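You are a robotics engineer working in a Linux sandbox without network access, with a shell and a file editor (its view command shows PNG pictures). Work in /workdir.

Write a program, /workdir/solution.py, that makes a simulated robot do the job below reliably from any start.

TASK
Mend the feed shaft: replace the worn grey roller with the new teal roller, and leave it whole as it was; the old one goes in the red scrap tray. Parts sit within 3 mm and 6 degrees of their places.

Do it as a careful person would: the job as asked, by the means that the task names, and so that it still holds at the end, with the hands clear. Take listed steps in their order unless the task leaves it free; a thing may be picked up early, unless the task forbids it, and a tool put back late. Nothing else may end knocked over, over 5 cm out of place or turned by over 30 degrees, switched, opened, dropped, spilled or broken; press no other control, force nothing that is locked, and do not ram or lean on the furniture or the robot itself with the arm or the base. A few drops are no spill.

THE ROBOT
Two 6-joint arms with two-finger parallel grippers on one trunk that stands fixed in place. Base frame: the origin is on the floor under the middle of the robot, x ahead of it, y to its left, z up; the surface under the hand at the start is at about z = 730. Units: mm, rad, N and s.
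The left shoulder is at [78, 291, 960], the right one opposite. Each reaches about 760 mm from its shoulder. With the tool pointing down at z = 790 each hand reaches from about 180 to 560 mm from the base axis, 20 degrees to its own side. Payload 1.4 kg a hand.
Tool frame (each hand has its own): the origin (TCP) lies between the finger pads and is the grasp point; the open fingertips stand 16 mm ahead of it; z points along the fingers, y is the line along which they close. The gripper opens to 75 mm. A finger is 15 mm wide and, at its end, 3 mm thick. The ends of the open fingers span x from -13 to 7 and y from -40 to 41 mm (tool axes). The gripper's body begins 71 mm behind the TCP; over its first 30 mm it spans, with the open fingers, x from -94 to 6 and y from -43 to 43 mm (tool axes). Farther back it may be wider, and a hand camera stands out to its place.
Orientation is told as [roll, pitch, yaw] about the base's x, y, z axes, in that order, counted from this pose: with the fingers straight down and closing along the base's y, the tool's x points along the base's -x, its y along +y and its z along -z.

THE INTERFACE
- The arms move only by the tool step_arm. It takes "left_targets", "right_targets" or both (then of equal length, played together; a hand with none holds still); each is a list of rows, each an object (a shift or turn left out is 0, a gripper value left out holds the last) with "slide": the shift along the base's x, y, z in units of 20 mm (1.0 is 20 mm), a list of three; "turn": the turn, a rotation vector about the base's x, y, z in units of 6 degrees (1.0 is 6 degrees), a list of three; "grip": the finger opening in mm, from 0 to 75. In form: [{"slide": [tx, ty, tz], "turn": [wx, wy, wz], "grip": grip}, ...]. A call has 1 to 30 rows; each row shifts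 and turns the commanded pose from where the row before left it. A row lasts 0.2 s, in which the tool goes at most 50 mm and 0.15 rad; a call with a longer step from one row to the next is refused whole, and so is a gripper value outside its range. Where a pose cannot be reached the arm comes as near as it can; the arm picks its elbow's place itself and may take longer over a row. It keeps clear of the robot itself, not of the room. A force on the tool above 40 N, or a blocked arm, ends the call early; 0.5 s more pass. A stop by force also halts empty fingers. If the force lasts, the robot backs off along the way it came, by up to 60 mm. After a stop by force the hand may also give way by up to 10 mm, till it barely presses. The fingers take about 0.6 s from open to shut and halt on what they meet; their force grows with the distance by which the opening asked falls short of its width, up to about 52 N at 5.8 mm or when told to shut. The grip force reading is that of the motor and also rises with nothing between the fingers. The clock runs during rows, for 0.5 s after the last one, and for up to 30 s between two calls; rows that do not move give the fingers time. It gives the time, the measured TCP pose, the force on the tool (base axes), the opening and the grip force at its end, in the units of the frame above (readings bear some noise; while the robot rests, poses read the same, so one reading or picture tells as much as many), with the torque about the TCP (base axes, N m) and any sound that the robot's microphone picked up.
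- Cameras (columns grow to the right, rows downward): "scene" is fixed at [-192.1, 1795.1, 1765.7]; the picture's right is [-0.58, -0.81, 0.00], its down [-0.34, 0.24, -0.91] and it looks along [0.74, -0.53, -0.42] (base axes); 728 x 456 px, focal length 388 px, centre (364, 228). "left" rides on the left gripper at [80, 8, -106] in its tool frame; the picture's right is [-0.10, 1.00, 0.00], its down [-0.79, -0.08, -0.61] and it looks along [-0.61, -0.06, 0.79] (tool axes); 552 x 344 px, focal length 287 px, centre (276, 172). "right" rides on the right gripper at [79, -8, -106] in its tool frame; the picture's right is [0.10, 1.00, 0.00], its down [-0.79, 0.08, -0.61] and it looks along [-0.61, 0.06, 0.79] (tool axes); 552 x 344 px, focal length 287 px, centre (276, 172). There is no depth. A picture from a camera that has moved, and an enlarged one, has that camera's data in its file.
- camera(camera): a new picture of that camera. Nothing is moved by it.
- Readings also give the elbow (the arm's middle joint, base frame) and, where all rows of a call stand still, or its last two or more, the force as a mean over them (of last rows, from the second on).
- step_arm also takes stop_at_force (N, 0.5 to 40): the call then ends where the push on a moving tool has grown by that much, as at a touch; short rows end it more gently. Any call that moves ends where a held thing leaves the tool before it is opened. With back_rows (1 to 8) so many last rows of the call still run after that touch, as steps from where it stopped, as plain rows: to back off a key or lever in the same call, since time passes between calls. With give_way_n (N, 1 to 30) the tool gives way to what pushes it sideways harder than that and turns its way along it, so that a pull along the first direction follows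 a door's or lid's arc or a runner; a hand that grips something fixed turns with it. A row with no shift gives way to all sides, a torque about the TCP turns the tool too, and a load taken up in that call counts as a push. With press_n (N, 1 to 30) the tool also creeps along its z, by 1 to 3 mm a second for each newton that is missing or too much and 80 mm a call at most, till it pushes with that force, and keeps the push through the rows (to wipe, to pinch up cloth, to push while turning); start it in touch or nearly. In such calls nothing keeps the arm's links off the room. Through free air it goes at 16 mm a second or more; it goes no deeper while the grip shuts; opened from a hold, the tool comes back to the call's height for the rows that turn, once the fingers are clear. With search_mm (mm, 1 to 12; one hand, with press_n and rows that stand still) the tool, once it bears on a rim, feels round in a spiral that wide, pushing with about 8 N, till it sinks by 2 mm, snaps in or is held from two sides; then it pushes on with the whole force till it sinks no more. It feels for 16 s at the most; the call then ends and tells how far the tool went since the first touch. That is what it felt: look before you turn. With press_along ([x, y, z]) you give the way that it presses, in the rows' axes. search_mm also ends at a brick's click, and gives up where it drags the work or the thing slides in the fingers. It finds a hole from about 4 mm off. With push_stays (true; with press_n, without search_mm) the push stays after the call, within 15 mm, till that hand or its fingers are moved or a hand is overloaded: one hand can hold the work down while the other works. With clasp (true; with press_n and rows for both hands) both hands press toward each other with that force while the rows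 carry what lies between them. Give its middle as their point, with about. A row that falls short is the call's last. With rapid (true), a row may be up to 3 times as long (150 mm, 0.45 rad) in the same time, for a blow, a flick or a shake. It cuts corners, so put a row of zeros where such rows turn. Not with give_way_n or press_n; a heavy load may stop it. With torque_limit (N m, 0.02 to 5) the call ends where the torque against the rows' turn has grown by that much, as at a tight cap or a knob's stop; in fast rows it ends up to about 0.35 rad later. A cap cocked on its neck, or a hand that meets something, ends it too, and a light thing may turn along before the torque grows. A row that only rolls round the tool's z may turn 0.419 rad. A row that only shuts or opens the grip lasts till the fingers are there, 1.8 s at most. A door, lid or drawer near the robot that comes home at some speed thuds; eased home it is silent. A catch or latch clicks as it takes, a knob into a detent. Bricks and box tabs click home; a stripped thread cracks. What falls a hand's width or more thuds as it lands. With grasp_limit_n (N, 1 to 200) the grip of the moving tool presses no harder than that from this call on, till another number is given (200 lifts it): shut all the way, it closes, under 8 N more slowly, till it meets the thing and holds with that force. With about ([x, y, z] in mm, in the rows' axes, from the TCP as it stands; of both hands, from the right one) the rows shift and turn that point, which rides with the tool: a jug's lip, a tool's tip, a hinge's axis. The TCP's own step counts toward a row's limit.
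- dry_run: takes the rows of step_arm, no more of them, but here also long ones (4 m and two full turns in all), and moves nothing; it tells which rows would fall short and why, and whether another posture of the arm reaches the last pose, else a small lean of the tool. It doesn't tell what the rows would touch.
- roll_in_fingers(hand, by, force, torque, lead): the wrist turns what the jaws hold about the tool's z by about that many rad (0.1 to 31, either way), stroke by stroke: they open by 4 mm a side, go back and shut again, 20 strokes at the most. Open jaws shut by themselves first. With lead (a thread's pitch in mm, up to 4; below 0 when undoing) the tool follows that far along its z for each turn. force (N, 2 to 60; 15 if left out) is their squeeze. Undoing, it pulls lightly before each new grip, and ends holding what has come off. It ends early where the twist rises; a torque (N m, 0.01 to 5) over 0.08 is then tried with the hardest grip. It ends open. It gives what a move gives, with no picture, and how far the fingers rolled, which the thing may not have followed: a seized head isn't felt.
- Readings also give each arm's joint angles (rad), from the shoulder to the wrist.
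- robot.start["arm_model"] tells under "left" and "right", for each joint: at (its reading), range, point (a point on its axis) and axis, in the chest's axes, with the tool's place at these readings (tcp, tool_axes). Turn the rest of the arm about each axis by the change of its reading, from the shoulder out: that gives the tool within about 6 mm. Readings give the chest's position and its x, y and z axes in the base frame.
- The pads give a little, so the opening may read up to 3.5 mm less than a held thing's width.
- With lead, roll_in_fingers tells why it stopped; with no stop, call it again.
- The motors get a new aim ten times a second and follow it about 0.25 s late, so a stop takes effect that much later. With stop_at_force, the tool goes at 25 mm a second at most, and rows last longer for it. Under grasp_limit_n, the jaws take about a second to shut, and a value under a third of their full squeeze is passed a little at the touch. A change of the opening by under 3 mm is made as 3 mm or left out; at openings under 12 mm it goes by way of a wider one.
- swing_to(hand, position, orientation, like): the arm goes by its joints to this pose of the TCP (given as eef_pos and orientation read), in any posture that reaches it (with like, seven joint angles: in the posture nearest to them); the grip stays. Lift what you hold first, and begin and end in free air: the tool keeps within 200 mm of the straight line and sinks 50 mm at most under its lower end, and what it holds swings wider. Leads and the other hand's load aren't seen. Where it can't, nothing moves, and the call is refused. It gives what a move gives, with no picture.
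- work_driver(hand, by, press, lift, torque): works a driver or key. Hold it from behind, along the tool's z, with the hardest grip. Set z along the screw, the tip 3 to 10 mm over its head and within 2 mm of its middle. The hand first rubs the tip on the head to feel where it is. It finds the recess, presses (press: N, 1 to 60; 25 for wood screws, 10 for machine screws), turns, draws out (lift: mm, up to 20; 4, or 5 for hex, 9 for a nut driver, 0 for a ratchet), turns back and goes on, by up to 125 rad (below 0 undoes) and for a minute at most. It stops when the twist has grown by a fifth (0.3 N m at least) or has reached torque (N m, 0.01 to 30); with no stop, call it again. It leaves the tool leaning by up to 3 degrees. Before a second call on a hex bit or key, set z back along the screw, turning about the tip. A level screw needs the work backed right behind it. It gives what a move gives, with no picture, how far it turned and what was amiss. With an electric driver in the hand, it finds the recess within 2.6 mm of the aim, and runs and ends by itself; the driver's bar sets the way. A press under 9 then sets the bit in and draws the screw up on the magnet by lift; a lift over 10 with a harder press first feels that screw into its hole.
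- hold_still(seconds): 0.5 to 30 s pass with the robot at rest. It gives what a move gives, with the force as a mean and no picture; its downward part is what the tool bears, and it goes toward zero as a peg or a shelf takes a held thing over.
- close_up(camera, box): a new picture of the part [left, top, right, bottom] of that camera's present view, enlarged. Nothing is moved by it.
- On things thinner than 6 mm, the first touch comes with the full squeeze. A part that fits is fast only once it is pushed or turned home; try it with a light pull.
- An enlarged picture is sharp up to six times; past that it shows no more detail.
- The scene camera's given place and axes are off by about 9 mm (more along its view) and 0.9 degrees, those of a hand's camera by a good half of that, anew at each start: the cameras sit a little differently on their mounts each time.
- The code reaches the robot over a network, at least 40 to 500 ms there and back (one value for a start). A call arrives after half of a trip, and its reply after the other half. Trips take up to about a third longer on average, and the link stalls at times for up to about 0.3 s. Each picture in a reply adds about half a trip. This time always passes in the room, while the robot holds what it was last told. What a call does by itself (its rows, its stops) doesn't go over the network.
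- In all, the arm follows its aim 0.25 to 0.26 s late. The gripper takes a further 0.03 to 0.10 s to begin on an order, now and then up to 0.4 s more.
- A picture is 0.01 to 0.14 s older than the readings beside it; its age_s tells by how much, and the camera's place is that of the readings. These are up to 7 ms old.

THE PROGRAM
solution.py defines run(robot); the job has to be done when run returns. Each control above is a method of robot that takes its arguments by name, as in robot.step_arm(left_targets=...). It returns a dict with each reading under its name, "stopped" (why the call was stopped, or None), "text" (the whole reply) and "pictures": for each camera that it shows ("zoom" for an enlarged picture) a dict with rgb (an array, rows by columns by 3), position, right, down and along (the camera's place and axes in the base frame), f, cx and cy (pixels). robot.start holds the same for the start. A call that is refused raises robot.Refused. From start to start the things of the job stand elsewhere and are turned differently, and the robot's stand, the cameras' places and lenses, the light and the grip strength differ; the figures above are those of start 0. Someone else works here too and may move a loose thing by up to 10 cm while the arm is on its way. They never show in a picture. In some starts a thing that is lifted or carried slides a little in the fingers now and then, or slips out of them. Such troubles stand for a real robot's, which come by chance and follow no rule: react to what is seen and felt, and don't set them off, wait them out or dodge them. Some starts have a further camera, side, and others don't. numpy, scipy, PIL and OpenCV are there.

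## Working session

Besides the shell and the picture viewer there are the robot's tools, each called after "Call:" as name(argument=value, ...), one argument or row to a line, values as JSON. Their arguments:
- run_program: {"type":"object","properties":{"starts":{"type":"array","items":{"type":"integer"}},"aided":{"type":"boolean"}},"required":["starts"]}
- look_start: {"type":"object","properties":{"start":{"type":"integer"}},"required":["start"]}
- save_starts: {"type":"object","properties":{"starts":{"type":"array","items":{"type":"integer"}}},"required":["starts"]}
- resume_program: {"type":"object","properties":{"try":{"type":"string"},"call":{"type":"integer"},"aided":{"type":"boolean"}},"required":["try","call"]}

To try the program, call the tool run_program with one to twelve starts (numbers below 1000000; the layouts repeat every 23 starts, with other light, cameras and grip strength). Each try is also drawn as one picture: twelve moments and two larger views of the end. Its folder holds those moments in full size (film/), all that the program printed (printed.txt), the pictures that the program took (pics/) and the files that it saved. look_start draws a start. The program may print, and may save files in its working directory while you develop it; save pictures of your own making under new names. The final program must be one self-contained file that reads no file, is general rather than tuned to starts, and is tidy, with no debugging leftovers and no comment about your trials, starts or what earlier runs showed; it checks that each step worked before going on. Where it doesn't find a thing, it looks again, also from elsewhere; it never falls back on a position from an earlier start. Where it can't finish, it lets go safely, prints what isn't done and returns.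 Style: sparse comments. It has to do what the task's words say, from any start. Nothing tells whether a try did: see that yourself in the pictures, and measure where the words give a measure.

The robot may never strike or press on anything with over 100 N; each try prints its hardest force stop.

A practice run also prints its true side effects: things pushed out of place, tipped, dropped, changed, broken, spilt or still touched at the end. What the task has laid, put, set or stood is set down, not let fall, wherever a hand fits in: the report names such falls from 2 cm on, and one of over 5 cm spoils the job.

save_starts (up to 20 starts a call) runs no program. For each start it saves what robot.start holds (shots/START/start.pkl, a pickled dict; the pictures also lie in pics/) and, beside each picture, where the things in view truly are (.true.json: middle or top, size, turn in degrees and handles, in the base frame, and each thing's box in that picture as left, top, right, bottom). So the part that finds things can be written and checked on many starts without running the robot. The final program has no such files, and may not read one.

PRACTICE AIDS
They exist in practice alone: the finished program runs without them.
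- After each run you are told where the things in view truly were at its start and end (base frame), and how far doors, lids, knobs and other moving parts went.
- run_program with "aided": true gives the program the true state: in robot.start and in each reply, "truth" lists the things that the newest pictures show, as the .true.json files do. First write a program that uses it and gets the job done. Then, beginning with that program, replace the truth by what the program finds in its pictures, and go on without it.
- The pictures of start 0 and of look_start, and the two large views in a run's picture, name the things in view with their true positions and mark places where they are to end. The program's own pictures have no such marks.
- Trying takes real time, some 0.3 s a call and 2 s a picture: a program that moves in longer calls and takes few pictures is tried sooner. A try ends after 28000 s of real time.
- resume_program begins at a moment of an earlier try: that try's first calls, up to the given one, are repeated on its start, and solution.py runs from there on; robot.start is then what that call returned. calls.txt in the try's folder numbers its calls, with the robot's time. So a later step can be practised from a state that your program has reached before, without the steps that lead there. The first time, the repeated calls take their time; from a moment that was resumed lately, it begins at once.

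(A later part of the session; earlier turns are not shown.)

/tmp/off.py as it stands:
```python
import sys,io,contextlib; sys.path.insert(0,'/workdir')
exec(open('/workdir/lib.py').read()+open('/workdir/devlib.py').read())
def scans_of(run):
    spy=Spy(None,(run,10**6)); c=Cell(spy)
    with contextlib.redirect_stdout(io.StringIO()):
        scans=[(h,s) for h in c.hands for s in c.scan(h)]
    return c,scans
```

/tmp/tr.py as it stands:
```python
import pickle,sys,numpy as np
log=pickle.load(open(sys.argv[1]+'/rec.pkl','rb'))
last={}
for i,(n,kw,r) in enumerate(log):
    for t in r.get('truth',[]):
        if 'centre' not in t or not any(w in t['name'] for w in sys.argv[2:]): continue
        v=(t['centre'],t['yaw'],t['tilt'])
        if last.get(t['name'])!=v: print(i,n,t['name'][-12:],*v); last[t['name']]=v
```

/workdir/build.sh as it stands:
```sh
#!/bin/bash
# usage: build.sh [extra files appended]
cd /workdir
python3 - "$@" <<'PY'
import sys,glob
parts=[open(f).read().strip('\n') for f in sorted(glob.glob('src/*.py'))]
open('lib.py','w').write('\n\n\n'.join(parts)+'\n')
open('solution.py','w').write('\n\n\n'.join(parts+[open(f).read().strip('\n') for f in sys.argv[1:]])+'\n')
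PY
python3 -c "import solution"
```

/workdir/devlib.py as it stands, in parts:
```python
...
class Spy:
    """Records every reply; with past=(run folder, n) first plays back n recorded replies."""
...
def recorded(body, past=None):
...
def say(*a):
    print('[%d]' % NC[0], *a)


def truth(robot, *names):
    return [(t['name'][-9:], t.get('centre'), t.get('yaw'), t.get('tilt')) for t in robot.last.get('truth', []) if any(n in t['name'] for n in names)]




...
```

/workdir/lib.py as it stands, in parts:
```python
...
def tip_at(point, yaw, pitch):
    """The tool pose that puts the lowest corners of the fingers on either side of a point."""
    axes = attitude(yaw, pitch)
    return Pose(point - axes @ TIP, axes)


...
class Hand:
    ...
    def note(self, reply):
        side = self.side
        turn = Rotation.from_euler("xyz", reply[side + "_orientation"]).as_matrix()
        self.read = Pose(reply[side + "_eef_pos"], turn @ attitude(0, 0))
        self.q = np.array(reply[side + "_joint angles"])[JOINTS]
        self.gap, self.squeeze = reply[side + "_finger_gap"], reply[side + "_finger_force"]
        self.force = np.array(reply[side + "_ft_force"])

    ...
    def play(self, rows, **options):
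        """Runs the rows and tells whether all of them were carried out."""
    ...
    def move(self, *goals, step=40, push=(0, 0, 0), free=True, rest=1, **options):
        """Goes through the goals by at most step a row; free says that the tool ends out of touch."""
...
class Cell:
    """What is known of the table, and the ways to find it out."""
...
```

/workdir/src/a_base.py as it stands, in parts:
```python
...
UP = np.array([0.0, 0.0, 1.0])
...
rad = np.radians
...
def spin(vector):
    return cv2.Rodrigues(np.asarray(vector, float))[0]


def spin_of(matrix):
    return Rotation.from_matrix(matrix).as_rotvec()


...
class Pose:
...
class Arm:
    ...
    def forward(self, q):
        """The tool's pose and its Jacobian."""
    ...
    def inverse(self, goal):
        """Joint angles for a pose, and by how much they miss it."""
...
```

View /workdir/v/a.png

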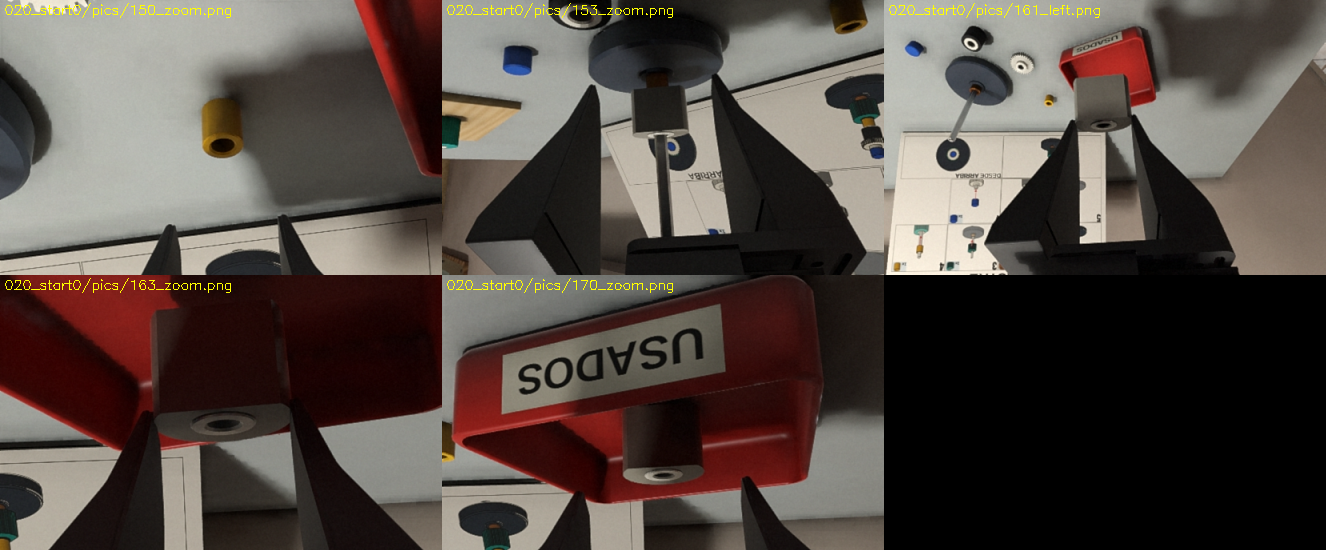

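```bash
cd /workdir && cat > /tmp/rd.py <<'E'
import pickle,sys,numpy as np
np.set_printoptions(precision=1,suppress=True,linewidth=200)
log=pickle.load(open(sys.argv[1]+'/rec.pkl','rb'))
side=sys.argv[4] if len(sys.argv)>4 else 'left'
for i in range(int(sys.argv[2]),int(sys.argv[3])+1):
    n,kw,r=log[i]
    if n!='step_arm': print(i,n); continue
    rows=kw.get(side+'_targets',[])
    sl=sum((np.array(x.get('slide',[0,0,0.])) for x in rows),np.zeros(3))*20; tu=sum((np.array(x.get('turn',[0,0,0.])) for x in rows),np.zeros(3))*6
    print(i,len(rows),'cmd',sl,tu,'pos',np.array(r[side+'_eef_pos']),np.degrees(r[side+'_orientation']),'F',np.array(r[side+'_ft_force']),r[side+'_wrist_torque'],'gap',r[side+'_finger_gap'],r[side+'_finger_force'],r['stopped'] or '')
E
python3 /tmp/rd.py runs/020_start0 124 137; python3 /tmp/tr.py runs/020_start0 spacer | tail -8
```

```text
124 close_up
125 3 cmd [0. 0. 0.] [0. 0. 0.] pos [533.8 209.9 798.2] [ -0.5 -32.3  -9.1] F [ 0.7 -0.3 -1. ] [-0.02, 0.0, -0.05] gap 56.5 0.0 
126 14 cmd [-77.6 -72.   -9.2] [ -1.8  -5.3 -29.5] pos [456.6 136.9 789.3] [  0.2 -37.9 -38.5] F [ 0.8 -0.7  1.9] [0.04, 0.03, 0.04] gap 56.5 0.0 
127 close_up
128 5 cmd [ 38.5 -33.7  -0.4] [-0.   0.2 -0.2] pos [494.2 102.7 790.6] [  0.2 -38.4 -39.2] F [-3.2  0.9  1.2] [-0.02, -0.05, -0.05] gap 56.5 0.1 
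129 2 cmd [ 0.3  0.4 -0.5] [0.1 0.3 0.1] pos [494.5 103.4 790.5] [  0.2 -37.7 -39. ] F [-4.2  1.1  1.1] [-0.02, -0.05, -0.06] gap 56.5 0.1 
130 2 cmd [ 0.2  0.1 -0.5] [-0.1  0.1 -0. ] pos [494.6 103.4 790.6] [  0.2 -37.8 -39. ] F [-2.7  1.1  1.8] [-0.03, -0.04, -0.04] gap 56.5 0.1 
131 3 cmd [0. 0. 0.] [0. 0. 0.] pos [495.6 103.8 790.7] [ -0.2 -37.8 -38.8] F [ 1.5 -0.4  2.4] [0.04, 0.05, -0.01] gap 34.7 52.2 
132 16 cmd [ -0.1   1.1 117.1] [-0.2  0.1 -0.1] pos [492.4 107.7 902.9] [ -0.4 -36.2 -38.4] F [ 0.9 -0.2 -2.3] [0.07, 0.06, 0.01] gap 34.2 52.4 
133 11 cmd [-126.4  208.3   51.8] [ 6.9 20.4 42.2] pos [369.4 312.5 956.8] [ -0.3 -16.3   3.5] F [ 0.7 -0.3 -0.8] [-0.01, -0.01, -0.06] gap 34.2 51.9 
134 camera
135 10 cmd [ 116.     4.7 -168.4] [  0.9 -21.1   0.3] pos [483.1 319.1 790.1] [ -1.  -37.5   4.6] F [-0.8  0.3  2.1] [-0.04, 0.04, 0.0] gap 34.2 51.4 
136 close_up
137 9 cmd [  1.2  -1.3 -28. ] [-0.5 -8.1  0.9] pos [500.8 318.5 775.9] [ -2.7 -49.8   6.6] F [-1.5  0.5 10.2] [0.01, 0.05, -0.02] gap 34.2 52.3 
115 step_arm shaft spacer [540.0, 210.0, 764.0] -115.0 1
116 close_up shaft spacer [540.0, 210.0, 763.0] -115.0 1
117 step_arm shaft spacer [536.0, 211.0, 744.0] -115.0 1
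118 step_arm shaft spacer [536.0, 211.0, 740.0] -115.0 0
119 step_arm shaft spacer [536.0, 211.0, 738.0] -115.0 0
120 step_arm shaft spacer [538.0, 210.0, 738.0] -115.0 0
121 step_arm shaft spacer [540.0, 210.0, 738.0] -115.0 1
122 step_arm shaft spacer [540.0, 210.0, 738.0] -115.0 0
```

```bash
cd /workdir && python3 /tmp/rd.py runs/020_start0 80 82;python3 /tmp/rd.py runs/020_start0 97 98; python3 /tmp/rd.py runs/020_start0 113 123; echo; grep -n "step_arm" runs/016_start0/calls.txt | sed -n '1p' ; python3 /tmp/rd.py runs/016_start0 157 167
```

```text
80 2 cmd [-0.6 -0.1 -0.4] [0.1 0.1 0.1] pos [494.3 103.  851.6] [ -0.2 -31.8 -28.8] F [1.4 0.3 1.3] [0.0, 0.0, -0.02] gap 53.8 0.1 
81 3 cmd [0. 0. 0.] [0. 0. 0.] pos [493.8 102.  850.9] [ -0.3 -31.6 -28.6] F [0.2 0.6 2.1] [-0.04, 0.06, -0.02] gap 32.2 52.1 
82 7 cmd [-1.  -0.3 43.3] [0.1 0.3 0.1] pos [492.7 102.1 892.2] [ -0.3 -31.4 -28.7] F [ 0.3  0.5 -2. ] [-0.01, -0.02, -0.01] gap 32.2 52.7 
97 3 cmd [0. 0. 0.] [0. 0. 0.] pos [495.  102.7 831.8] [ -0.1 -31.8 -28.6] F [ 1.4 -0.5  2.8] [0.05, 0.03, -0.04] gap 22.7 51.6 
98 10 cmd [-0.2  0.7 69.9] [-0.   0.   0.1] pos [492.7 103.8 898.1] [ -0.1 -31.5 -28.5] F [ 0.5  0.5 -2.3] [-0.03, -0.04, 0.0] gap 22.7 52.6 
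113 3 cmd [0. 0. 0.] [0. 0. 0.] pos [494.6 102.8 812.9] [ -0.4 -31.7 -28.5] F [-1.6  0.2  1.3] [0.01, -0.01, -0.01] gap 13.4 52.4 
114 12 cmd [-1.3  0.4 86.5] [-0.   0.3  0.1] pos [493.7 103.3 895.4] [ -0.3 -31.6 -28.5] F [ 0.7  0.4 -1.3] [0.01, -0.04, -0.01] gap 13.4 51.9 
115 10 cmd [  38.9  105.5 -121.9] [ 0.1  0.5 19.3] pos [534.2 209.1 777.8] [ -0.3 -30.8  -9.2] F [-2.2  0.7  2.1] [-0.01, 0.05, -0.03] gap 13.4 52.3 
116 close_up
117 6 cmd [ -1.4   1.1 -18.4] [-0.2 -0.4 -0. ] pos [530.4 209.6 758.9] [ -0.4 -31.1  -9.2] F [-1.   0.1  2.2] [0.02, 0.05, 0.01] gap 13.4 51.5 
118 4 cmd [ 0.6  0.2 -5.3] [-0.1 -0.1 -0. ] pos [530.1 210.3 753.6] [ -0.4 -31.4  -9.1] F [-0.1 -0.2  1.6] [0.03, 0.02, -0.02] gap 13.4 51.5 
119 3 cmd [ 0. -0. -2.] [-0.  0. -0.] pos [530.3 210.4 752.3] [ -0.4 -31.5  -9.1] F [-3.7  0.7  3.3] [0.05, 0.0, 0.0] gap 13.4 52.2 
120 3 cmd [-0. -0. -2.] [ 0. -0.  0.] pos [531.8 210.  751.9] [ -0.4 -31.8  -9.1] F [-2.   0.2  5.3] [0.08, 0.09, 0.01] gap 13.4 51.8 
121 2 cmd [ 0.  0. -2.] [0. 0. 0.] pos [533.3 209.8 751.2] [ -0.4 -32.1  -9.1] F [-3.9  0.8  7.9] [0.05, 0.08, 0.01] gap 13.4 51.9 
122 3 cmd [0. 0. 0.] [0. 0. 0.] pos [534.  209.7 752.7] [ -0.4 -32.3  -9.1] F [-0.1  0.1 -0.3] [0.04, 0.03, -0.01] gap 33.4 0.0 
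123 5 cmd [ 2.  -0.3 53.7] [ 0.  -0.9  0.1] pos [533.9 210.1 796.8] [ -0.4 -32.1  -9.1] F [ 0.8  0.1 -2. ] [-0.03, -0.03, -0.02] gap 33.4 0.0 

1:1 2.2 s step_arm
157 close_upTraceback (most recent call last):
  File "/tmp/rd.py", line 6, in <module>
    n,kw,r=log[i]
           ~~~^^^
IndexError: list index out of range
```

```bash
cd /workdir && cat > /tmp/fr.py <<'E'
exec(open('/tmp/off.py').read())
def series(run,side):
    spy=Spy(None,(run,10**6)); log=[spy.log[0]]+spy.past
    c=Cell(spy); h=c.left if side=='left' else c.right
    cmd=h.read; out=[]; qprev=h.q.copy()
    for i,(n,kw,r) in enumerate(log):
        if n!='step_arm' or side+'_targets' not in kw: continue
        h.note(r); path=[]
        rows=kw[side+'_targets']
        for x in rows:
            cmd=Pose(cmd.p+20*np.array(x.get('slide',[0,0,0.])), spin(rad(6)*np.array(x.get('turn',[0,0,0.])))@cmd.R); path.append(cmd)
        if r['stopped'] or 'out of reach' in r['text']: print('reset',i); cmd=h.read
        q0=h.arm.inverse(h.read)[0]
        qs=np.array([h.arm.inverse(p)[0]-q0+h.q for p in path])
        out.append((i,qs,h.q.copy(),h.force.copy(),h.read,h.arm.forward(h.q)[1]))
    return out
if __name__=='__main__':
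  o=series(sys.argv[1],'left')
  np.set_printoptions(precision=1,suppress=True,linewidth=200)
  for k in range(1,len(o)):
    i,qs,q,F,rd,J=o[k]
    allq=np.vstack([o[k-1][1][-1:],qs]); d=np.diff(allq,axis=0); d=d[np.abs(d).sum(1)>1e-7]
    if len(d) and i>int(sys.argv[2]): print(i,'last dq',1000*d[-2:].sum(0),' e',1000*(qs[-1]-q),' F',F)
E
python3 /tmp/fr.py runs/020_start0 62
```

```text
67 last dq [   0.   133.1   93.2 -226.4   -0.     0. ]  e [-3.7 -2.7  1.8  3.1  4.8  1.9]  F [-0.8  0.2  2.7]
69 last dq [ -6.5  17.2   3.1 -20.4  -8.9  -3.9]  e [-3.7 -1.8  5.5 -7.5 -8.3 -2.8]  F [-2.1  1.2  1.3]
70 last dq [ -0.5   7.7   2.9 -12.1  -2.4  -0.9]  e [ -2.    1.5  10.2 -18.8  -6.9  -4.6]  F [-1.6 -0.3  4.5]
71 last dq [-1.2  4.2  0.3 -4.6 -1.2  0.7]  e [ -3.3   5.6  10.4 -23.4  -8.1  -4. ]  F [-2.7  1.   7.8]
72 last dq [ 0.1 -0.3  0.7 -1.8  2.2 -0.5]  e [ -4.2   7.3  11.1 -25.2  -7.9  -4.5]  F [0.4 0.6 0.4]
73 last dq [  0.7 -52.8 -29.3  85.1   2.4   1.8]  e [-0.9 -9.1  0.5  6.3  2.   1.6]  F [ 0.3  0.  -2.2]
75 last dq [-0.5  0.6 -0.2  1.3 -0.1 -0.5]  e [-1.4 -8.5  0.3  5.6  1.9  1. ]  F [ 0.1 -0.3 -1.6]
76 last dq [   0.    95.5  152.  -247.5    0.     0. ]  e [-2.6 -0.5  2.4 -1.1 -8.6 -4.1]  F [-2.7  0.7  1.4]
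78 last dq [   7.6   83.3 -128.2   42.6    1.4    6.2]  e [-1.9  0.2 -2.5 10.4 -5.3  2.2]  F [-3.6  2.2  0.2]
79 last dq [ 0.1  1.5 -1.8  4.4  1.8  2.3]  e [ 0.2 -0.3  0.7  7.8 -1.5  4.5]  F [-4.   2.3  0.1]
80 last dq [-0.3 -1.4  2.7 -2.1 -1.3  0.2]  e [-0.1  0.3 -1.7  5.7 -2.8  4.7]  F [1.4 0.3 1.3]
81 last dq [-0.3  0.4 -0.8  0.4 -1.1 -1.4]  e [-2.4 -3.3  2.5  1.1 -3.9  0.4]  F [0.2 0.6 2.1]
82 last dq [  0.5 -16.6 -35.2  53.2   0.2   0.8]  e [-1.8 -3.4 -6.5 11.5 -2.9  4. ]  F [ 0.3  0.5 -2. ]
83 last dq [  -0.   160.3   90.6 -250.9    0.     0. ]  e [-1.6  3.4 -0.1 -1.5 -8.9 -4.7]  F [ 0.6 -0.4  2.2]
85 last dq [ -4.8  21.5   0.1 -17.9 -10.6  -3.6]  e [ -3.1   1.   -5.    4.7 -10.   -6.8]  F [-2.5 -0.4  1.1]
86 last dq [ -0.4   9.6   0.1 -10.2  -1.3  -1.7]  e [ -5.    0.2  -1.8   1.8 -13.8  -8.9]  F [-2.   0.1  2. ]
87 last dq [ 1.1  6.3 -2.4 -4.7  1.8 -1.2]  e [ -3.9   4.5  -2.2  -0.8 -12.  -10.1]  F [-3.   1.   5.4]
88 last dq [0.7 1.  0.8 0.1 0.3 1. ]  e [ -5.2   8.5  -1.5 -25.8   7.2 -16.1]  F [-2.7 -0.5  3.8]
89 last dq [  1.5 -62.  -22.9  95.4  -7.2   6.4]  e [ 0.5 -9.7  2.9  3.8 -2.8  6.3]  F [ 0.8 -0.7 -2. ]
91 last dq [-0.3  1.4  0.1 -0.4 -0.1 -0.3]  e [ 0.2 -8.3  3.   2.5 -2.9  6. ]  F [-1.5  0.6 -1.3]
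92 last dq [   0.   101.1  110.9 -211.9    0.     0. ]  e [ -1.5  -0.3  13.8 -17.7   3.9   8.3]  F [-0.3 -0.5  1.7]
94 last dq [   7.    82.1 -130.2   48.1    5.7    7.1]  e [ 1.9 -3.2  8.3 -1.8  8.3  9.7]  F [-2.7  1.9  1.2]
95 last dq [1.2 0.7 1.4 0.3 5.1 3.4]  e [ 3.  -4.5  9.7 -1.5 11.4 11.1]  F [0.  0.3 0.8]
96 last dq [ 0.7  1.2 -2.2  5.3  2.3  1.5]  e [ 0.8 -3.3  4.5  3.8  3.7 12.6]  F [ 0.8 -0.4  1.1]
97 last dq [ 1.2 -1.   0.6 -1.6  3.3  1. ]  e [ 2.  -4.3  7.   0.2  5.   8.6]  F [ 1.4 -0.5  2.8]
98 last dq [ -0.3 -17.3 -37.9  55.2  -0.    0.3]  e [ 0.4 -4.4 -6.4  8.9  2.8  7.2]  F [ 0.5  0.5 -2.3]
99 last dq [  -0.   186.4   91.6 -278.    -0.    -0. ]  e [ 3.3  2.  -7.8  4.2  3.   4.4]  F [-1.3  0.9  1.3]
101 last dq [  0.8  21.1  22.5 -61.6  -0.9  -0.6]  e [ 0.3 -1.   1.8 -6.4 -0.8  2.9]  F [0.3 1.1 2.4]
102 last dq [ -0.5  12.4   2.1 -16.   -1.3  -1.1]  e [ 2.1  1.1  3.  -9.  -1.7  0.1]  F [0.1 0.  1.5]
103 last dq [ -0.1   7.8   3.1 -10.9   1.1   1.5]  e [  2.    3.9   6.2 -16.9  -0.5   1.6]  F [-4.2  1.6  8.9]
104 last dq [-0.3 -1.6 -1.7  1.3  1.8  1.8]  e [  1.7   6.3   4.5 -15.6  -0.7   1.4]  F [ 0.3  0.4 -0.4]
105 last dq [ -0.2 -79.  -25.5 105.8   1.5   2. ]  e [ 2.8 -8.9 -0.9  7.7  3.   6.7]  F [ 0.6 -0.2 -2.6]
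107 last dq [-0.2  0.6 -1.5  2.9 -0.2 -0.1]  e [ 2.7 -8.2 -2.4 10.6  2.8  6.6]  F [ 0.5 -0.8 -1.8]
108 last dq [ -29.2  117.9 -244.1  165.6  -66.8 -111.9]  e [ 1.4 -4.4  1.5  6.2 -1.  -0.3]  F [-2.9  0.5  1.9]
110 last dq [   5.6   77.4 -130.4   52.6    1.8    3.8]  e [ 5.  -1.5  3.7  1.1  4.3  8.4]  F [-2.7  1.5 -1. ]
111 last dq [ 1.2 -0.   1.  -0.6  1.2  2. ]  e [ 6.2 -1.5  4.7  0.5  5.4 10.4]  F [-1.7  0.7  0.7]
112 last dq [ 0.7 -0.2  1.9 -0.4 -2.3  0.2]  e [ 3.9 -1.7  4.6  0.1  3.1  8.5]  F [0.  0.3 0.9]
113 last dq [-0.   1.6  0.3  1.   3.1  0.9]  e [ 3.8 -2.1  6.9 -5.9  4.2  4.4]  F [-1.6  0.2  1.3]
114 last dq [ -0.1 -18.1 -37.9  56.6  -0.2   0.5]  e [ 2.9 -6.6 -4.5 12.8  0.6  6.8]  F [ 0.7  0.4 -1.3]
115 last dq [  -0.   139.9   85.9 -225.8   -0.    -0. ]  e [  3.7  -9.3  23.9 -19.2   1.9   7.7]  F [-2.2  0.7  2.1]
117 last dq [ -1.1  15.   10.8 -28.7  -1.5  -0.4]  e [  0.6  -3.7  12.3 -14.5  -1.7   5.6]  F [-1.   0.1  2.2]
118 last dq [ -0.7   9.3   1.2 -12.1  -1.   -0.4]  e [ 0.7  0.4  3.3 -6.9 -3.2  5.3]  F [-0.1 -0.2  1.6]
119 last dq [ 0.3  7.2 -1.5 -4.7  0.1  0.3]  e [ 1.   2.6  1.8 -5.6 -3.1  5.7]  F [-3.7  0.7  3.3]
120 last dq [-0.3  3.8  2.6 -6.5 -0.3 -0.2]  e [ 0.7  4.4  4.4 -5.1 -3.4  5.5]  F [-2.   0.2  5.3]
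121 last dq [ 0.1  5.2  2.2 -6.4 -0.1  0.2]  e [ 0.9  5.6  6.6 -3.4 -3.4  5.6]  F [-3.9  0.8  7.9]
122 last dq [ 0.  -0.5 -2.8  1.3 -0.1  0.1]  e [ 0.9  9.1  5.8 -2.1 -3.5  5.7]  F [-0.1  0.1 -0.3]
123 last dq [  0.7 -61.2 -17.5  71.1   2.2   0.4]  e [  3.1 -16.1  11.7  -0.9   1.4   7.2]  F [ 0.8  0.1 -2. ]
125 last dq [ 0.1 -0.2  1.9 -3.6  1.5  1.3]  e [  3.2 -11.3   8.6   0.5   2.8   6.5]  F [ 0.7 -0.3 -1. ]
126 last dq [   0.   161.3   80.6 -241.9    0.     0. ]  e [  0.2 -11.4   6.2   6.2  -4.7  -1.8]  F [ 0.8 -0.7  1.9]
128 last dq [  21.1   69.2 -122.8   51.8   10.9   16.4]  e [ 0.1 -1.5 -6.  17.1  0.9  4.8]  F [-3.2  0.9  1.2]
129 last dq [-1.1  2.4 -6.7  6.1  1.1 -0.8]  e [-1.  -2.1  1.3  4.2 -4.1  4. ]  F [-4.2  1.1  1.1]
130 last dq [-0.7  2.4 -2.7  4.7 -1.1 -0.1]  e [-1.6  0.3 -1.4  6.9 -5.2  3.9]  F [-2.7  1.1  1.8]
131 last dq [-1.7 -1.4  4.8 -5.5  1.3  1.6]  e [ 2.7 -3.1  6.4 -0.6  3.1  5.5]  F [ 1.5 -0.4  2.4]
132 last dq [ -0.5 -19.5 -37.   56.7  -0.9  -0.3]  e [  1.6 -12.2  10.1 -20.6  -9.3   4.6]  F [ 0.9 -0.2 -2.3]
133 last dq [-142.1  -53.2    5.   133.7   38.4   30.9]  e [ -1.6 -14.1   6.3   3.3   2.8   9.3]  F [ 0.7 -0.3 -0.8]
135 last dq [   0.   168.5   81.4 -249.9    0.     0. ]  e [ 3.8 -2.5  2.6 -2.1  1.9  4.6]  F [-0.8  0.3  2.1]
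137 last dq [  0.5  28.7  32.3 -96.    0.7   5.7]  e [ 2.3  3.9 11.8 57.1 -0.9  7.5]  F [-1.5  0.5 10.2]
138 last dq [ 0.   7.3  0.1  1.1 -0.3  0.2]  e [ -0.3   9.6  14.6 101.7  -2.1   7.6]  F [-4.4  0.1 13.3]
139 last dq [-0.9  8.5 -1.9 -9.6 -2.5 -1.5]  e [ -1.2  14.1  15.8 101.1  -4.7   6. ]  F [-4.2 -0.7 14.8]
140 last dq [-0.6 -1.   2.6  0.3  1.4 -0.2]  e [ 0.2  1.1 16.4  6.4 -1.2  5.8]  F [-0.6 -0.1  2.8]
141 last dq [  0.9 -84.3 -17.2 103.3   0.5   0.4]  e [  0.7 -10.5   3.    9.8  -1.7   6.7]  F [ 1.3  0.3 -2.7]
```

```bash
cd /workdir && cp exp.py exp_main.py && cat > exp.py <<'E'
def body(robot):
    c = Cell(robot); L = c.left
    g = tip_at(np.array([490, 100, 900.]), rad(-30), rad(34)); L.move(g); L.move(g)
    A = spin(UP * rad(30)); out = []
    def err():
        return np.r_[A @ (L.read.p - L.command.p), np.degrees(A @ spin_of(L.read.R @ L.command.R.T))]
    for step in (20, 8, 4):
        E = []
        for k in range(8):
            L.move(g + 100 * UP, step=step, free=False, rest=0); a = err()
            L.play([{}] * 3); b = err()
            L.move(g, step=step, free=False, rest=0); d = err()
            L.play([{}] * 3); e = err()
            E.append([a, b, d, e])
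        E = np.array(E)
        for n, m, s in zip(('up', 'up+rest', 'down', 'down+rest'), E.mean(0), E.std(0)): print(step, n, m, s)


run = recorded(body)
E
./build.sh devlib.py exp.py
```

```text
(no output)
```

Call:
run_program(
  starts=[0,4],
  aided=true,
)

```text
start 0: the program ran to its end; ended at 232 s after 98 calls; force stops 0; side effects: none; picture: runs/021_start0/film.png
truly, at the start (base frame, mm): feed shaft stand middle [500.0, 103.0, 792.0], turned -129.0 degrees; new teal roller middle [428.0, -133.0, 754.0], turned -110.0 degrees; shaft spacer middle [500.0, 103.0, 798.0], turned -129.0 degrees; feed roller middle [500.0, 103.0, 819.0], turned -129.0 degrees; drive gear middle [500.0, 103.0, 839.0], turned -129.0 degrees; retaining cap middle [500.0, 103.0, 854.0], turned -129.0 degrees; worn grey roller middle [503.0, 101.0, 775.0], turned -129.0 degrees; scrap top [490.0, 319.0, 734.0], turned -73.0 degrees; roller board middle [407.0, -167.0, 734.0], turned -85.0 degrees; red scrap tray middle [490.0, 319.0, 746.0], turned -73.0 degrees
truly, at the end (base frame, mm): feed shaft stand middle [500.0, 103.0, 792.0], turned -129.0 degrees; new teal roller middle [428.0, -133.0, 754.0], turned -110.0 degrees; shaft spacer middle [500.0, 103.0, 798.0], turned -129.0 degrees; feed roller middle [500.0, 103.0, 819.0], turned -129.0 degrees; drive gear middle [500.0, 103.0, 839.0], turned -129.0 degrees; retaining cap middle [500.0, 103.0, 854.0], turned -129.0 degrees; worn grey roller middle [503.0, 101.0, 775.0], turned -129.0 degrees; scrap top [490.0, 319.0, 734.0], turned -73.0 degrees; feed shaft leaflet middle [722.0, 88.0, 863.0], turned -94.0 degrees; red scrap tray middle [490.0, 319.0, 746.0], turned -73.0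 degrees; roller board middle [407.0, -167.0, 734.0], turned -85.0 degrees
20 up [-0.24  0.05  0.12  0.07 -0.23  0.12] [0.54 0.52 0.72 0.   0.08 0.06]
20 up+rest [-0.17  0.06  0.34  0.07 -0.24  0.13] [0.5  0.48 0.59 0.   0.08 0.05]
20 down [-0.98 -0.23  0.91  0.02  0.09  0.19] [0.58 0.51 0.67 0.04 0.06 0.05]
20 down+rest [-1.2  -0.22  0.49  0.    0.16  0.19] [0.51 0.54 0.63 0.04 0.02 0.06]
8 up [ 0.34 -0.24  0.25  0.07 -0.23  0.06] [0.39 0.3  0.45 0.02 0.04 0.04]
8 up+rest [ 0.37 -0.24  0.47  0.07 -0.24  0.06] [0.42 0.31 0.47 0.   0.03 0.04]
8 down [-1.19 -0.14  0.97  0.02  0.16  0.18] [0.58 0.31 0.54 0.05 0.03 0.04]
8 down+rest [-1.46 -0.09  0.6  -0.01  0.19  0.15] [0.39 0.32 0.49 0.03 0.03 0.03]
4 up [ 0.27  0.33 -1.21  0.07 -0.27  0.14] [0.36 0.29 0.76 0.02 0.04 0.04]
4 up+rest [ 0.34  0.34 -1.13  0.07 -0.29  0.14] [0.36 0.31 0.74 0.02 0.04 0.04]
4 down [-1.14 -0.09  0.17  0.02  0.16  0.19] [0.44 0.42 0.73 0.04 0.04 0.08]
4 down+rest [-1.24 -0.11 -0.    0.02  0.17  0.19] [0.48 0.44 0.73 0.04 0.04 0.08]

start 4: the program ran to its end; ended at 260 s after 98 calls; force stops 0; side effects: none; picture: runs/021_start4/film.png
truly, at the start (base frame, mm): feed shaft stand middle [465.0, 207.0, 792.0], turned -98.0 degrees; new teal roller middle [440.0, -126.0, 754.0], turned -48.0 degrees; shaft spacer middle [465.0, 207.0, 798.0], turned -98.0 degrees; feed roller middle [465.0, 207.0, 819.0], turned -98.0 degrees; drive gear middle [465.0, 207.0, 839.0], turned -98.0 degrees; retaining cap middle [465.0, 207.0, 854.0], turned -98.0 degrees; worn grey roller middle [468.0, 207.0, 775.0], turned -98.0 degrees; scrap top [491.0, 363.0, 734.0], turned -97.0 degrees; roller board middle [459.0, -33.0, 734.0], turned -91.0 degrees; red scrap tray middle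 [491.0, 363.0, 746.0], turned -97.0 degrees
truly, at the end (base frame, mm): feed shaft stand middle [465.0, 207.0, 792.0], turned -98.0 degrees; new teal roller middle [440.0, -126.0, 754.0], turned -48.0 degrees; shaft spacer middle [465.0, 207.0, 798.0], turned -98.0 degrees; feed roller middle [465.0, 207.0, 819.0], turned -98.0 degrees; drive gear middle [465.0, 207.0, 839.0], turned -98.0 degrees; retaining cap middle [465.0, 207.0, 854.0], turned -98.0 degrees; worn grey roller middle [468.0, 207.0, 775.0], turned -98.0 degrees; scrap top [491.0, 363.0, 734.0], turned -97.0 degrees; roller board middle [459.0, -33.0, 734.0], turned -91.0 degrees; feed shaft leaflet middle [716.0, 229.0, 863.0], turned -90.0 degrees; red scrap tray middle [491.0, 363.0, 746.0], turned -97.0 degrees
20 up [ 0.13  0.47 -0.32  0.04 -0.02  0.18] [0.57 0.98 1.21 0.04 0.1  0.1 ]
20 up+rest [ 0.23  0.47 -0.07  0.04 -0.09  0.19] [0.63 1.05 1.14 0.04 0.08 0.11]
20 down [-1.5   0.12  0.75 -0.01  0.33  0.25] [1.15 0.9  1.05 0.02 0.05 0.11]
20 down+rest [-1.68  0.08  0.47 -0.01  0.33  0.25] [1.15 0.88 1.03 0.02 0.05 0.11]
8 up [ 0.16  0.07  0.56  0.07 -0.21 -0.04] [0.48 0.4  0.73 0.   0.06 0.05]
8 up+rest [ 0.23  0.07  0.66  0.07 -0.25 -0.04] [0.47 0.4  0.76 0.   0.04 0.04]
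8 down [-1.56 -0.33  1.31 -0.    0.25  0.05] [0.58 0.45 0.3  0.03 0.   0.05]
8 down+rest [-1.63 -0.34  1.1  -0.02  0.31  0.05] [0.58 0.48 0.36 0.   0.05 0.08]
4 up [ 0.4   0.37  0.25  0.07 -0.21 -0.04] [0.3  0.51 0.79 0.   0.06 0.07]
4 up+rest [ 0.37  0.37  0.33  0.07 -0.21 -0.04] [0.33 0.53 0.79 0.   0.06 0.08]
4 down [-1.55  0.17  1.75 -0.01  0.34  0.05] [0.36 0.56 0.93 0.02 0.04 0.09]
4 down+rest [-1.62  0.14  1.57 -0.01  0.35  0.07] [0.39 0.55 0.9  0.02 0.02 0.09]
```

```bash
cd /workdir && cat > exp.py <<'E'
def body(robot):
    c = Cell(robot); L = c.left
    for k in range(15):
        L.play([{'slide': [0, 0, 0.39]}])
        say(L.read.p, np.degrees(robot.last['left_orientation']), L.force, robot.last['left_wrist_torque'], L.gap, truth(robot, 'stand', 'grey'))


def run(robot):
    old = pickle.load(open('/workdir/runs/020_start0/rec.pkl', 'rb'))[0][2]
    robot.start = {**old, **robot.start}
    recorded(body)(robot)
E
./build.sh devlib.py exp.py
```

```text
(no output)
```

Call:
resume_program(
  try="runs/020_start0",
  call=131,
  aided=true,
)

```text
start 0: the program ran to its end; ended at 316 s after 15 calls; force stops 0; side effects: fs worn is still touched; picture: runs/022_start0/film.png
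truly, at the start (base frame, mm): feed shaft stand middle [500.0, 103.0, 792.0], turned -129.0 degrees; new teal roller middle [428.0, -133.0, 754.0], turned -110.0 degrees; shaft spacer middle [500.0, 103.0, 798.0], turned -129.0 degrees; feed roller middle [500.0, 103.0, 819.0], turned -129.0 degrees; drive gear middle [500.0, 103.0, 839.0], turned -129.0 degrees; retaining cap middle [500.0, 103.0, 854.0], turned -129.0 degrees; worn grey roller middle [503.0, 101.0, 775.0], turned -129.0 degrees; scrap top [490.0, 319.0, 734.0], turned -73.0 degrees; roller board middle [407.0, -167.0, 734.0], turned -85.0 degrees; red scrap tray middle [490.0, 319.0, 746.0], turned -73.0 degrees
truly, at the end (base frame, mm): feed shaft stand middle [500.0, 103.0, 792.0], turned -128.0 degrees; bronze bush middle [500.0, 104.0, 755.0], turned -132.0 degrees; new teal roller middle [428.0, -133.0, 754.0], turned -110.0 degrees; feed roller middle [418.0, 140.0, 743.0], turned -123.0 degrees; drive gear middle [465.0, 187.0, 737.0], turned -161.0 degrees; retaining cap middle [431.0, 46.0, 737.0], turned -74.0 degrees; worn grey roller middle [502.0, 101.0, 886.0], turned -133.0 degrees; scrap top [490.0, 319.0, 734.0], turned -73.0 degrees; feed shaft leaflet middle [722.0, 88.0, 863.0], turned -94.0 degrees; red scrap tray middle [490.0, 319.0, 746.0], turned -73.0 degrees; roller board middle [407.0, -167.0, 734.0], turned -85.0 degrees
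ler', [502.0, 101.0, 787.0], -133.0, 0)]
[3] [495.3 103.7 811.5] [ -0.29 -37.7  -38.79] [ 1.5 -0.2 -3.5] [-0.02, -0.05, 0.05] 34.7 [('aft stand', [500.0, 103.0, 792.0], -128.0, 0), ('ey roller', [502.0, 101.0, 794.0], -133.0, 0)]
[4] [495.2 103.3 819.3] [ -0.29 -37.7  -38.9 ] [ 1.4 -1.2 -3. ] [-0.04, -0.04, -0.02] 34.7 [('aft stand', [500.0, 103.0, 792.0], -128.0, 0), ('ey roller', [502.0, 101.0, 802.0], -133.0, 0)]
[5] [495.2 103.  826.4] [ -0.29 -37.7  -38.9 ] [ 0.5  0.4 -2.1] [-0.05, -0.01, -0.01] 34.7 [('aft stand', [500.0, 103.0, 792.0], -128.0, 0), ('ey roller', [502.0, 101.0, 809.0], -133.0, 0)]
[6] [495.3 103.6 835.4] [ -0.29 -37.7  -38.9 ] [ 0.1  0.  -2.2] [0.01, -0.06, 0.02] 34.7 [('aft stand', [500.0, 103.0, 792.0], -128.0, 0), ('ey roller', [502.0, 101.0, 818.0], -133.0, 0)]
[7] [495.3 103.3 843.2] [ -0.29 -37.7  -38.9 ] [ 0.6  0.7 -3.1] [-0.01, -0.03, 0.0] 34.7 [('aft stand', [500.0, 103.0, 792.0], -128.0, 0), ('ey roller', [502.0, 101.0, 826.0], -133.0, 0)]
[8] [495.4 103.9 851.2] [ -0.29 -37.7  -38.79] [ 0.6 -0.5 -2.5] [-0.05, -0.05, 0.0] 34.7 [('aft stand', [500.0, 103.0, 792.0], -128.0, 0), ('ey roller', [502.0, 101.0, 834.0], -133.0, 0)]
[9] [495.5 103.4 858.6] [ -0.29 -37.7  -38.9 ] [-0.2  0.1 -2.1] [-0.02, -0.04, 0.02] 34.7 [('aft stand', [500.0, 103.0, 792.0], -128.0, 0), ('ey roller', [502.0, 101.0, 841.0], -133.0, 0)]
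[10] [495.9 104.4 866.4] [ -0.17 -37.82 -38.79] [ 0.1  0.1 -2.7] [-0.03, -0.06, 0.04] 34.7 [('aft stand', [500.0, 103.0, 792.0], -128.0, 0), ('ey roller', [502.0, 101.0, 849.0], -133.0, 0)]
[11] [495.6 104.  874.3] [ -0.29 -37.7  -38.79] [ 0.  -0.8 -1.9] [0.0, -0.07, 0.03] 34.7 [('aft stand', [500.0, 103.0, 792.0], -128.0, 0), ('ey roller', [502.0, 101.0, 857.0], -133.0, 0)]
[12] [495.5 103.9 882.7] [ -0.17 -37.82 -38.9 ] [ 1.9 -0.6 -1.5] [0.0, -0.04, 0.01] 34.7 [('aft stand', [500.0, 103.0, 792.0], -128.0, 0), ('ey roller', [502.0, 101.0, 866.0], -133.0, 0)]
[13] [494.4 104.1 888.7] [ -0.4  -37.41 -38.79] [ 0.   0.2 -2.3] [-0.02, -0.01, -0.02] 34.7 [('aft stand', [500.0, 103.0, 792.0], -128.0, 0), ('ey roller', [501.0, 101.0, 872.0], -133.0, 0)]
[14] [494.8 104.2 895.8] [ -0.4  -37.41 -38.79] [ 0.1  0.6 -2.3] [-0.06, -0.05, 0.0] 34.7 [('aft stand', [500.0, 103.0, 792.0], -128.0, 0), ('ey roller', [501.0, 101.0, 879.0], -133.0, 1)]
[15] [495.2 103.2 903.4] [ -0.4  -37.41 -38.9 ] [ 0.7 -1.2 -1.3] [-0.02, -0.02, -0.03] 34.7 [('aft stand', [500.0, 103.0, 792.0], -128.0, 0), ('ey roller', [502.0, 101.0, 886.0], -133.0, 1)]
```

```bash
cd /workdir && cat > exp.py <<'E'
def body(robot):
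    c = Cell(robot); L = c.left
    for n in (12, 3, -13, 12, -12, 15):
        L.play([{'slide': [0, 0, 0.39 * np.sign(n)]}] * abs(n))
        say(L.read.p, np.degrees(robot.last['left_orientation']), L.force, L.gap, [t[1:] for t in truth(robot, 'stand', 'grey')])
        if n == 3: break


def run(robot):
    old = pickle.load(open('/workdir/runs/020_start0/rec.pkl', 'rb'))[0][2]
    robot.start = {**old, **robot.start}
    recorded(body)(robot)
E
./build.sh devlib.py exp.py; python3 - <<'E'
import pickle
log=pickle.load(open('/workdir/runs/020_start0/rec.pkl','rb'))
print(log[132][1]['left_targets'][0], log[132][1].keys()); print(log[132][2]['text'][-400:])
E
```

```text
{'slide': [-0.000462124425108262, 0.0035257926076097115, 0.39019199858870934], 'turn': [-0.002153669446322238, 0.0014916938483360129, -0.0011153033295565953]} dict_keys(['left_targets'])
-0.023]
right_ft_force: [-0.2, 0.1, -0.4]
right_wrist_torque: [-0.07, 0.02, -0.01]
right_finger_gap: 75.0
right_finger_force: 0.2
right_joint angles: [-0.194, -0.244, 0.0, 2.093, 1.127, 1.536, -0.169]
right_elbow: [17.0, -291.9, 1216.2]
left joints allow a turn about the tool's z of: [1.745, -2.269]
chest position: [-0.0, -0.1, 960.1]
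chest axes: [[1.0, 0.0, 0.0], [0.0, 1.0, 0.0], [0.0, 0.0, 1.0]]
```

Call:
resume_program(
  try="runs/020_start0",
  call=131,
  aided=true,
)

```text
start 0: the program ran to its end; ended at 308 s after 2 calls; force stops 0; side effects: fs worn is still touched; picture: runs/023_start0/film.png
truly, at the start (base frame, mm): feed shaft stand middle [500.0, 103.0, 792.0], turned -129.0 degrees; new teal roller middle [428.0, -133.0, 754.0], turned -110.0 degrees; shaft spacer middle [500.0, 103.0, 798.0], turned -129.0 degrees; feed roller middle [500.0, 103.0, 819.0], turned -129.0 degrees; drive gear middle [500.0, 103.0, 839.0], turned -129.0 degrees; retaining cap middle [500.0, 103.0, 854.0], turned -129.0 degrees; worn grey roller middle [503.0, 101.0, 775.0], turned -129.0 degrees; scrap top [490.0, 319.0, 734.0], turned -73.0 degrees; roller board middle [407.0, -167.0, 734.0], turned -85.0 degrees; red scrap tray middle [490.0, 319.0, 746.0], turned -73.0 degrees
truly, at the end (base frame, mm): feed shaft stand middle [500.0, 103.0, 792.0], turned -128.0 degrees; bronze bush middle [500.0, 104.0, 755.0], turned -132.0 degrees; new teal roller middle [428.0, -133.0, 754.0], turned -110.0 degrees; shaft spacer middle [540.0, 209.0, 738.0], turned -115.0 degrees; feed roller middle [418.0, 140.0, 743.0], turned -123.0 degrees; drive gear middle [465.0, 187.0, 737.0], turned -161.0 degrees; retaining cap middle [431.0, 46.0, 737.0], turned -74.0 degrees; worn grey roller middle [502.0, 101.0, 887.0], turned -133.0 degrees; scrap top [490.0, 319.0, 734.0], turned -73.0 degrees; feed shaft leaflet middle [722.0, 88.0, 863.0], turned -94.0 degrees; red scrap tray middle [490.0, 319.0, 746.0], turned -73.0 degrees; roller board middle [407.0, -167.0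, 734.0], turned -85.0 degrees
[1] [495.5 103.3 882.4] [ -0.29 -37.59 -38.9 ] [ 1.4 -1.7 -3.2] 34.7 [([500.0, 103.0, 792.0], -128.0, 0), ([503.0, 101.0, 865.0], -133.0, 0)]
[2] [495.1 103.9 904.1] [ -0.4  -37.41 -38.79] [ 0.   0.2 -2.2] 34.7 [([500.0, 103.0, 792.0], -128.0, 0), ([502.0, 101.0, 887.0], -133.0, 1)]
```

```bash
cd /workdir && cat > exp.py <<'E'
def body(robot):
    c = Cell(robot); L = c.left
    rows = pickle.load(open('/workdir/runs/020_start0/rec.pkl', 'rb'))[132][1]['left_targets']
    for part in (rows[:11], rows[11:13], rows[13:]):
        L.play(part)
        say(L.read.p, np.degrees(robot.last['left_orientation']), L.force, L.gap, [t[1:] for t in truth(robot, 'stand', 'grey')])


def run(robot):
    old = pickle.load(open('/workdir/runs/020_start0/rec.pkl', 'rb'))[0][2]
    robot.start = {**old, **robot.start}
    recorded(body)(robot)
E
./build.sh devlib.py exp.py; ls runs/020_start0/film; sed -n '130,134p' runs/020_start0/calls.txt
```

```text
00_74s.png
01_115s.png
02_122s.png
03_138s.png
04_158s.png
05_166s.png
06_217s.png
07_231s.png
08_259s.png
09_288s.png
10_304s.png
11_328s.png
130 302.1 s step_arm
131 303.5 s step_arm
132 307.3 s step_arm
133 310.1 s step_arm
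134 310.2 s camera
```

Call:
resume_program(
  try="runs/020_start0",
  call=131,
  aided=true,
)

```text
start 0: the program ran to its end; ended at 309 s after 3 calls; force stops 0; side effects: fs worn is still touched; picture: runs/024_start0/film.png
truly, at the start (base frame, mm): feed shaft stand middle [500.0, 103.0, 792.0], turned -129.0 degrees; new teal roller middle [428.0, -133.0, 754.0], turned -110.0 degrees; shaft spacer middle [500.0, 103.0, 798.0], turned -129.0 degrees; feed roller middle [500.0, 103.0, 819.0], turned -129.0 degrees; drive gear middle [500.0, 103.0, 839.0], turned -129.0 degrees; retaining cap middle [500.0, 103.0, 854.0], turned -129.0 degrees; worn grey roller middle [503.0, 101.0, 775.0], turned -129.0 degrees; scrap top [490.0, 319.0, 734.0], turned -73.0 degrees; roller board middle [407.0, -167.0, 734.0], turned -85.0 degrees; red scrap tray middle [490.0, 319.0, 746.0], turned -73.0 degrees
truly, at the end (base frame, mm): feed shaft stand middle [500.0, 103.0, 792.0], turned -128.0 degrees; bronze bush middle [500.0, 103.0, 755.0], turned -132.0 degrees; new teal roller middle [428.0, -133.0, 754.0], turned -110.0 degrees; shaft spacer middle [540.0, 209.0, 738.0], turned -115.0 degrees; feed roller middle [418.0, 140.0, 743.0], turned -123.0 degrees; drive gear middle [465.0, 187.0, 737.0], turned -161.0 degrees; retaining cap middle [431.0, 46.0, 737.0], turned -74.0 degrees; worn grey roller middle [502.0, 101.0, 886.0], turned -133.0 degrees; scrap top [490.0, 319.0, 734.0], turned -73.0 degrees; feed shaft leaflet middle [722.0, 88.0, 863.0], turned -94.0 degrees; red scrap tray middle [490.0, 319.0, 746.0], turned -73.0 degrees; roller board middle [407.0, -167.0, 734.0], turned -85.0 degrees
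[1] [495.6 103.3 874. ] [ -0.29 -37.59 -38.9 ] [-2.1 -0.1 -1.9] 34.7 [([500.0, 103.0, 792.0], -128.0, 0), ([503.0, 101.0, 857.0], -133.0, 0)]
[2] [494.6 104.5 888.5] [ -0.4  -37.41 -38.79] [-0.1  0.2 -1.9] 34.7 [([500.0, 103.0, 792.0], -128.0, 0), ([502.0, 101.0, 871.0], -133.0, 1)]
[3] [495.3 105.  903.5] [ -0.4  -37.3  -38.73] [ 0.4 -0.3 -1. ] 34.7 [([500.0, 103.0, 792.0], -128.0, 0), ([502.0, 101.0, 886.0], -133.0, 1)]
```

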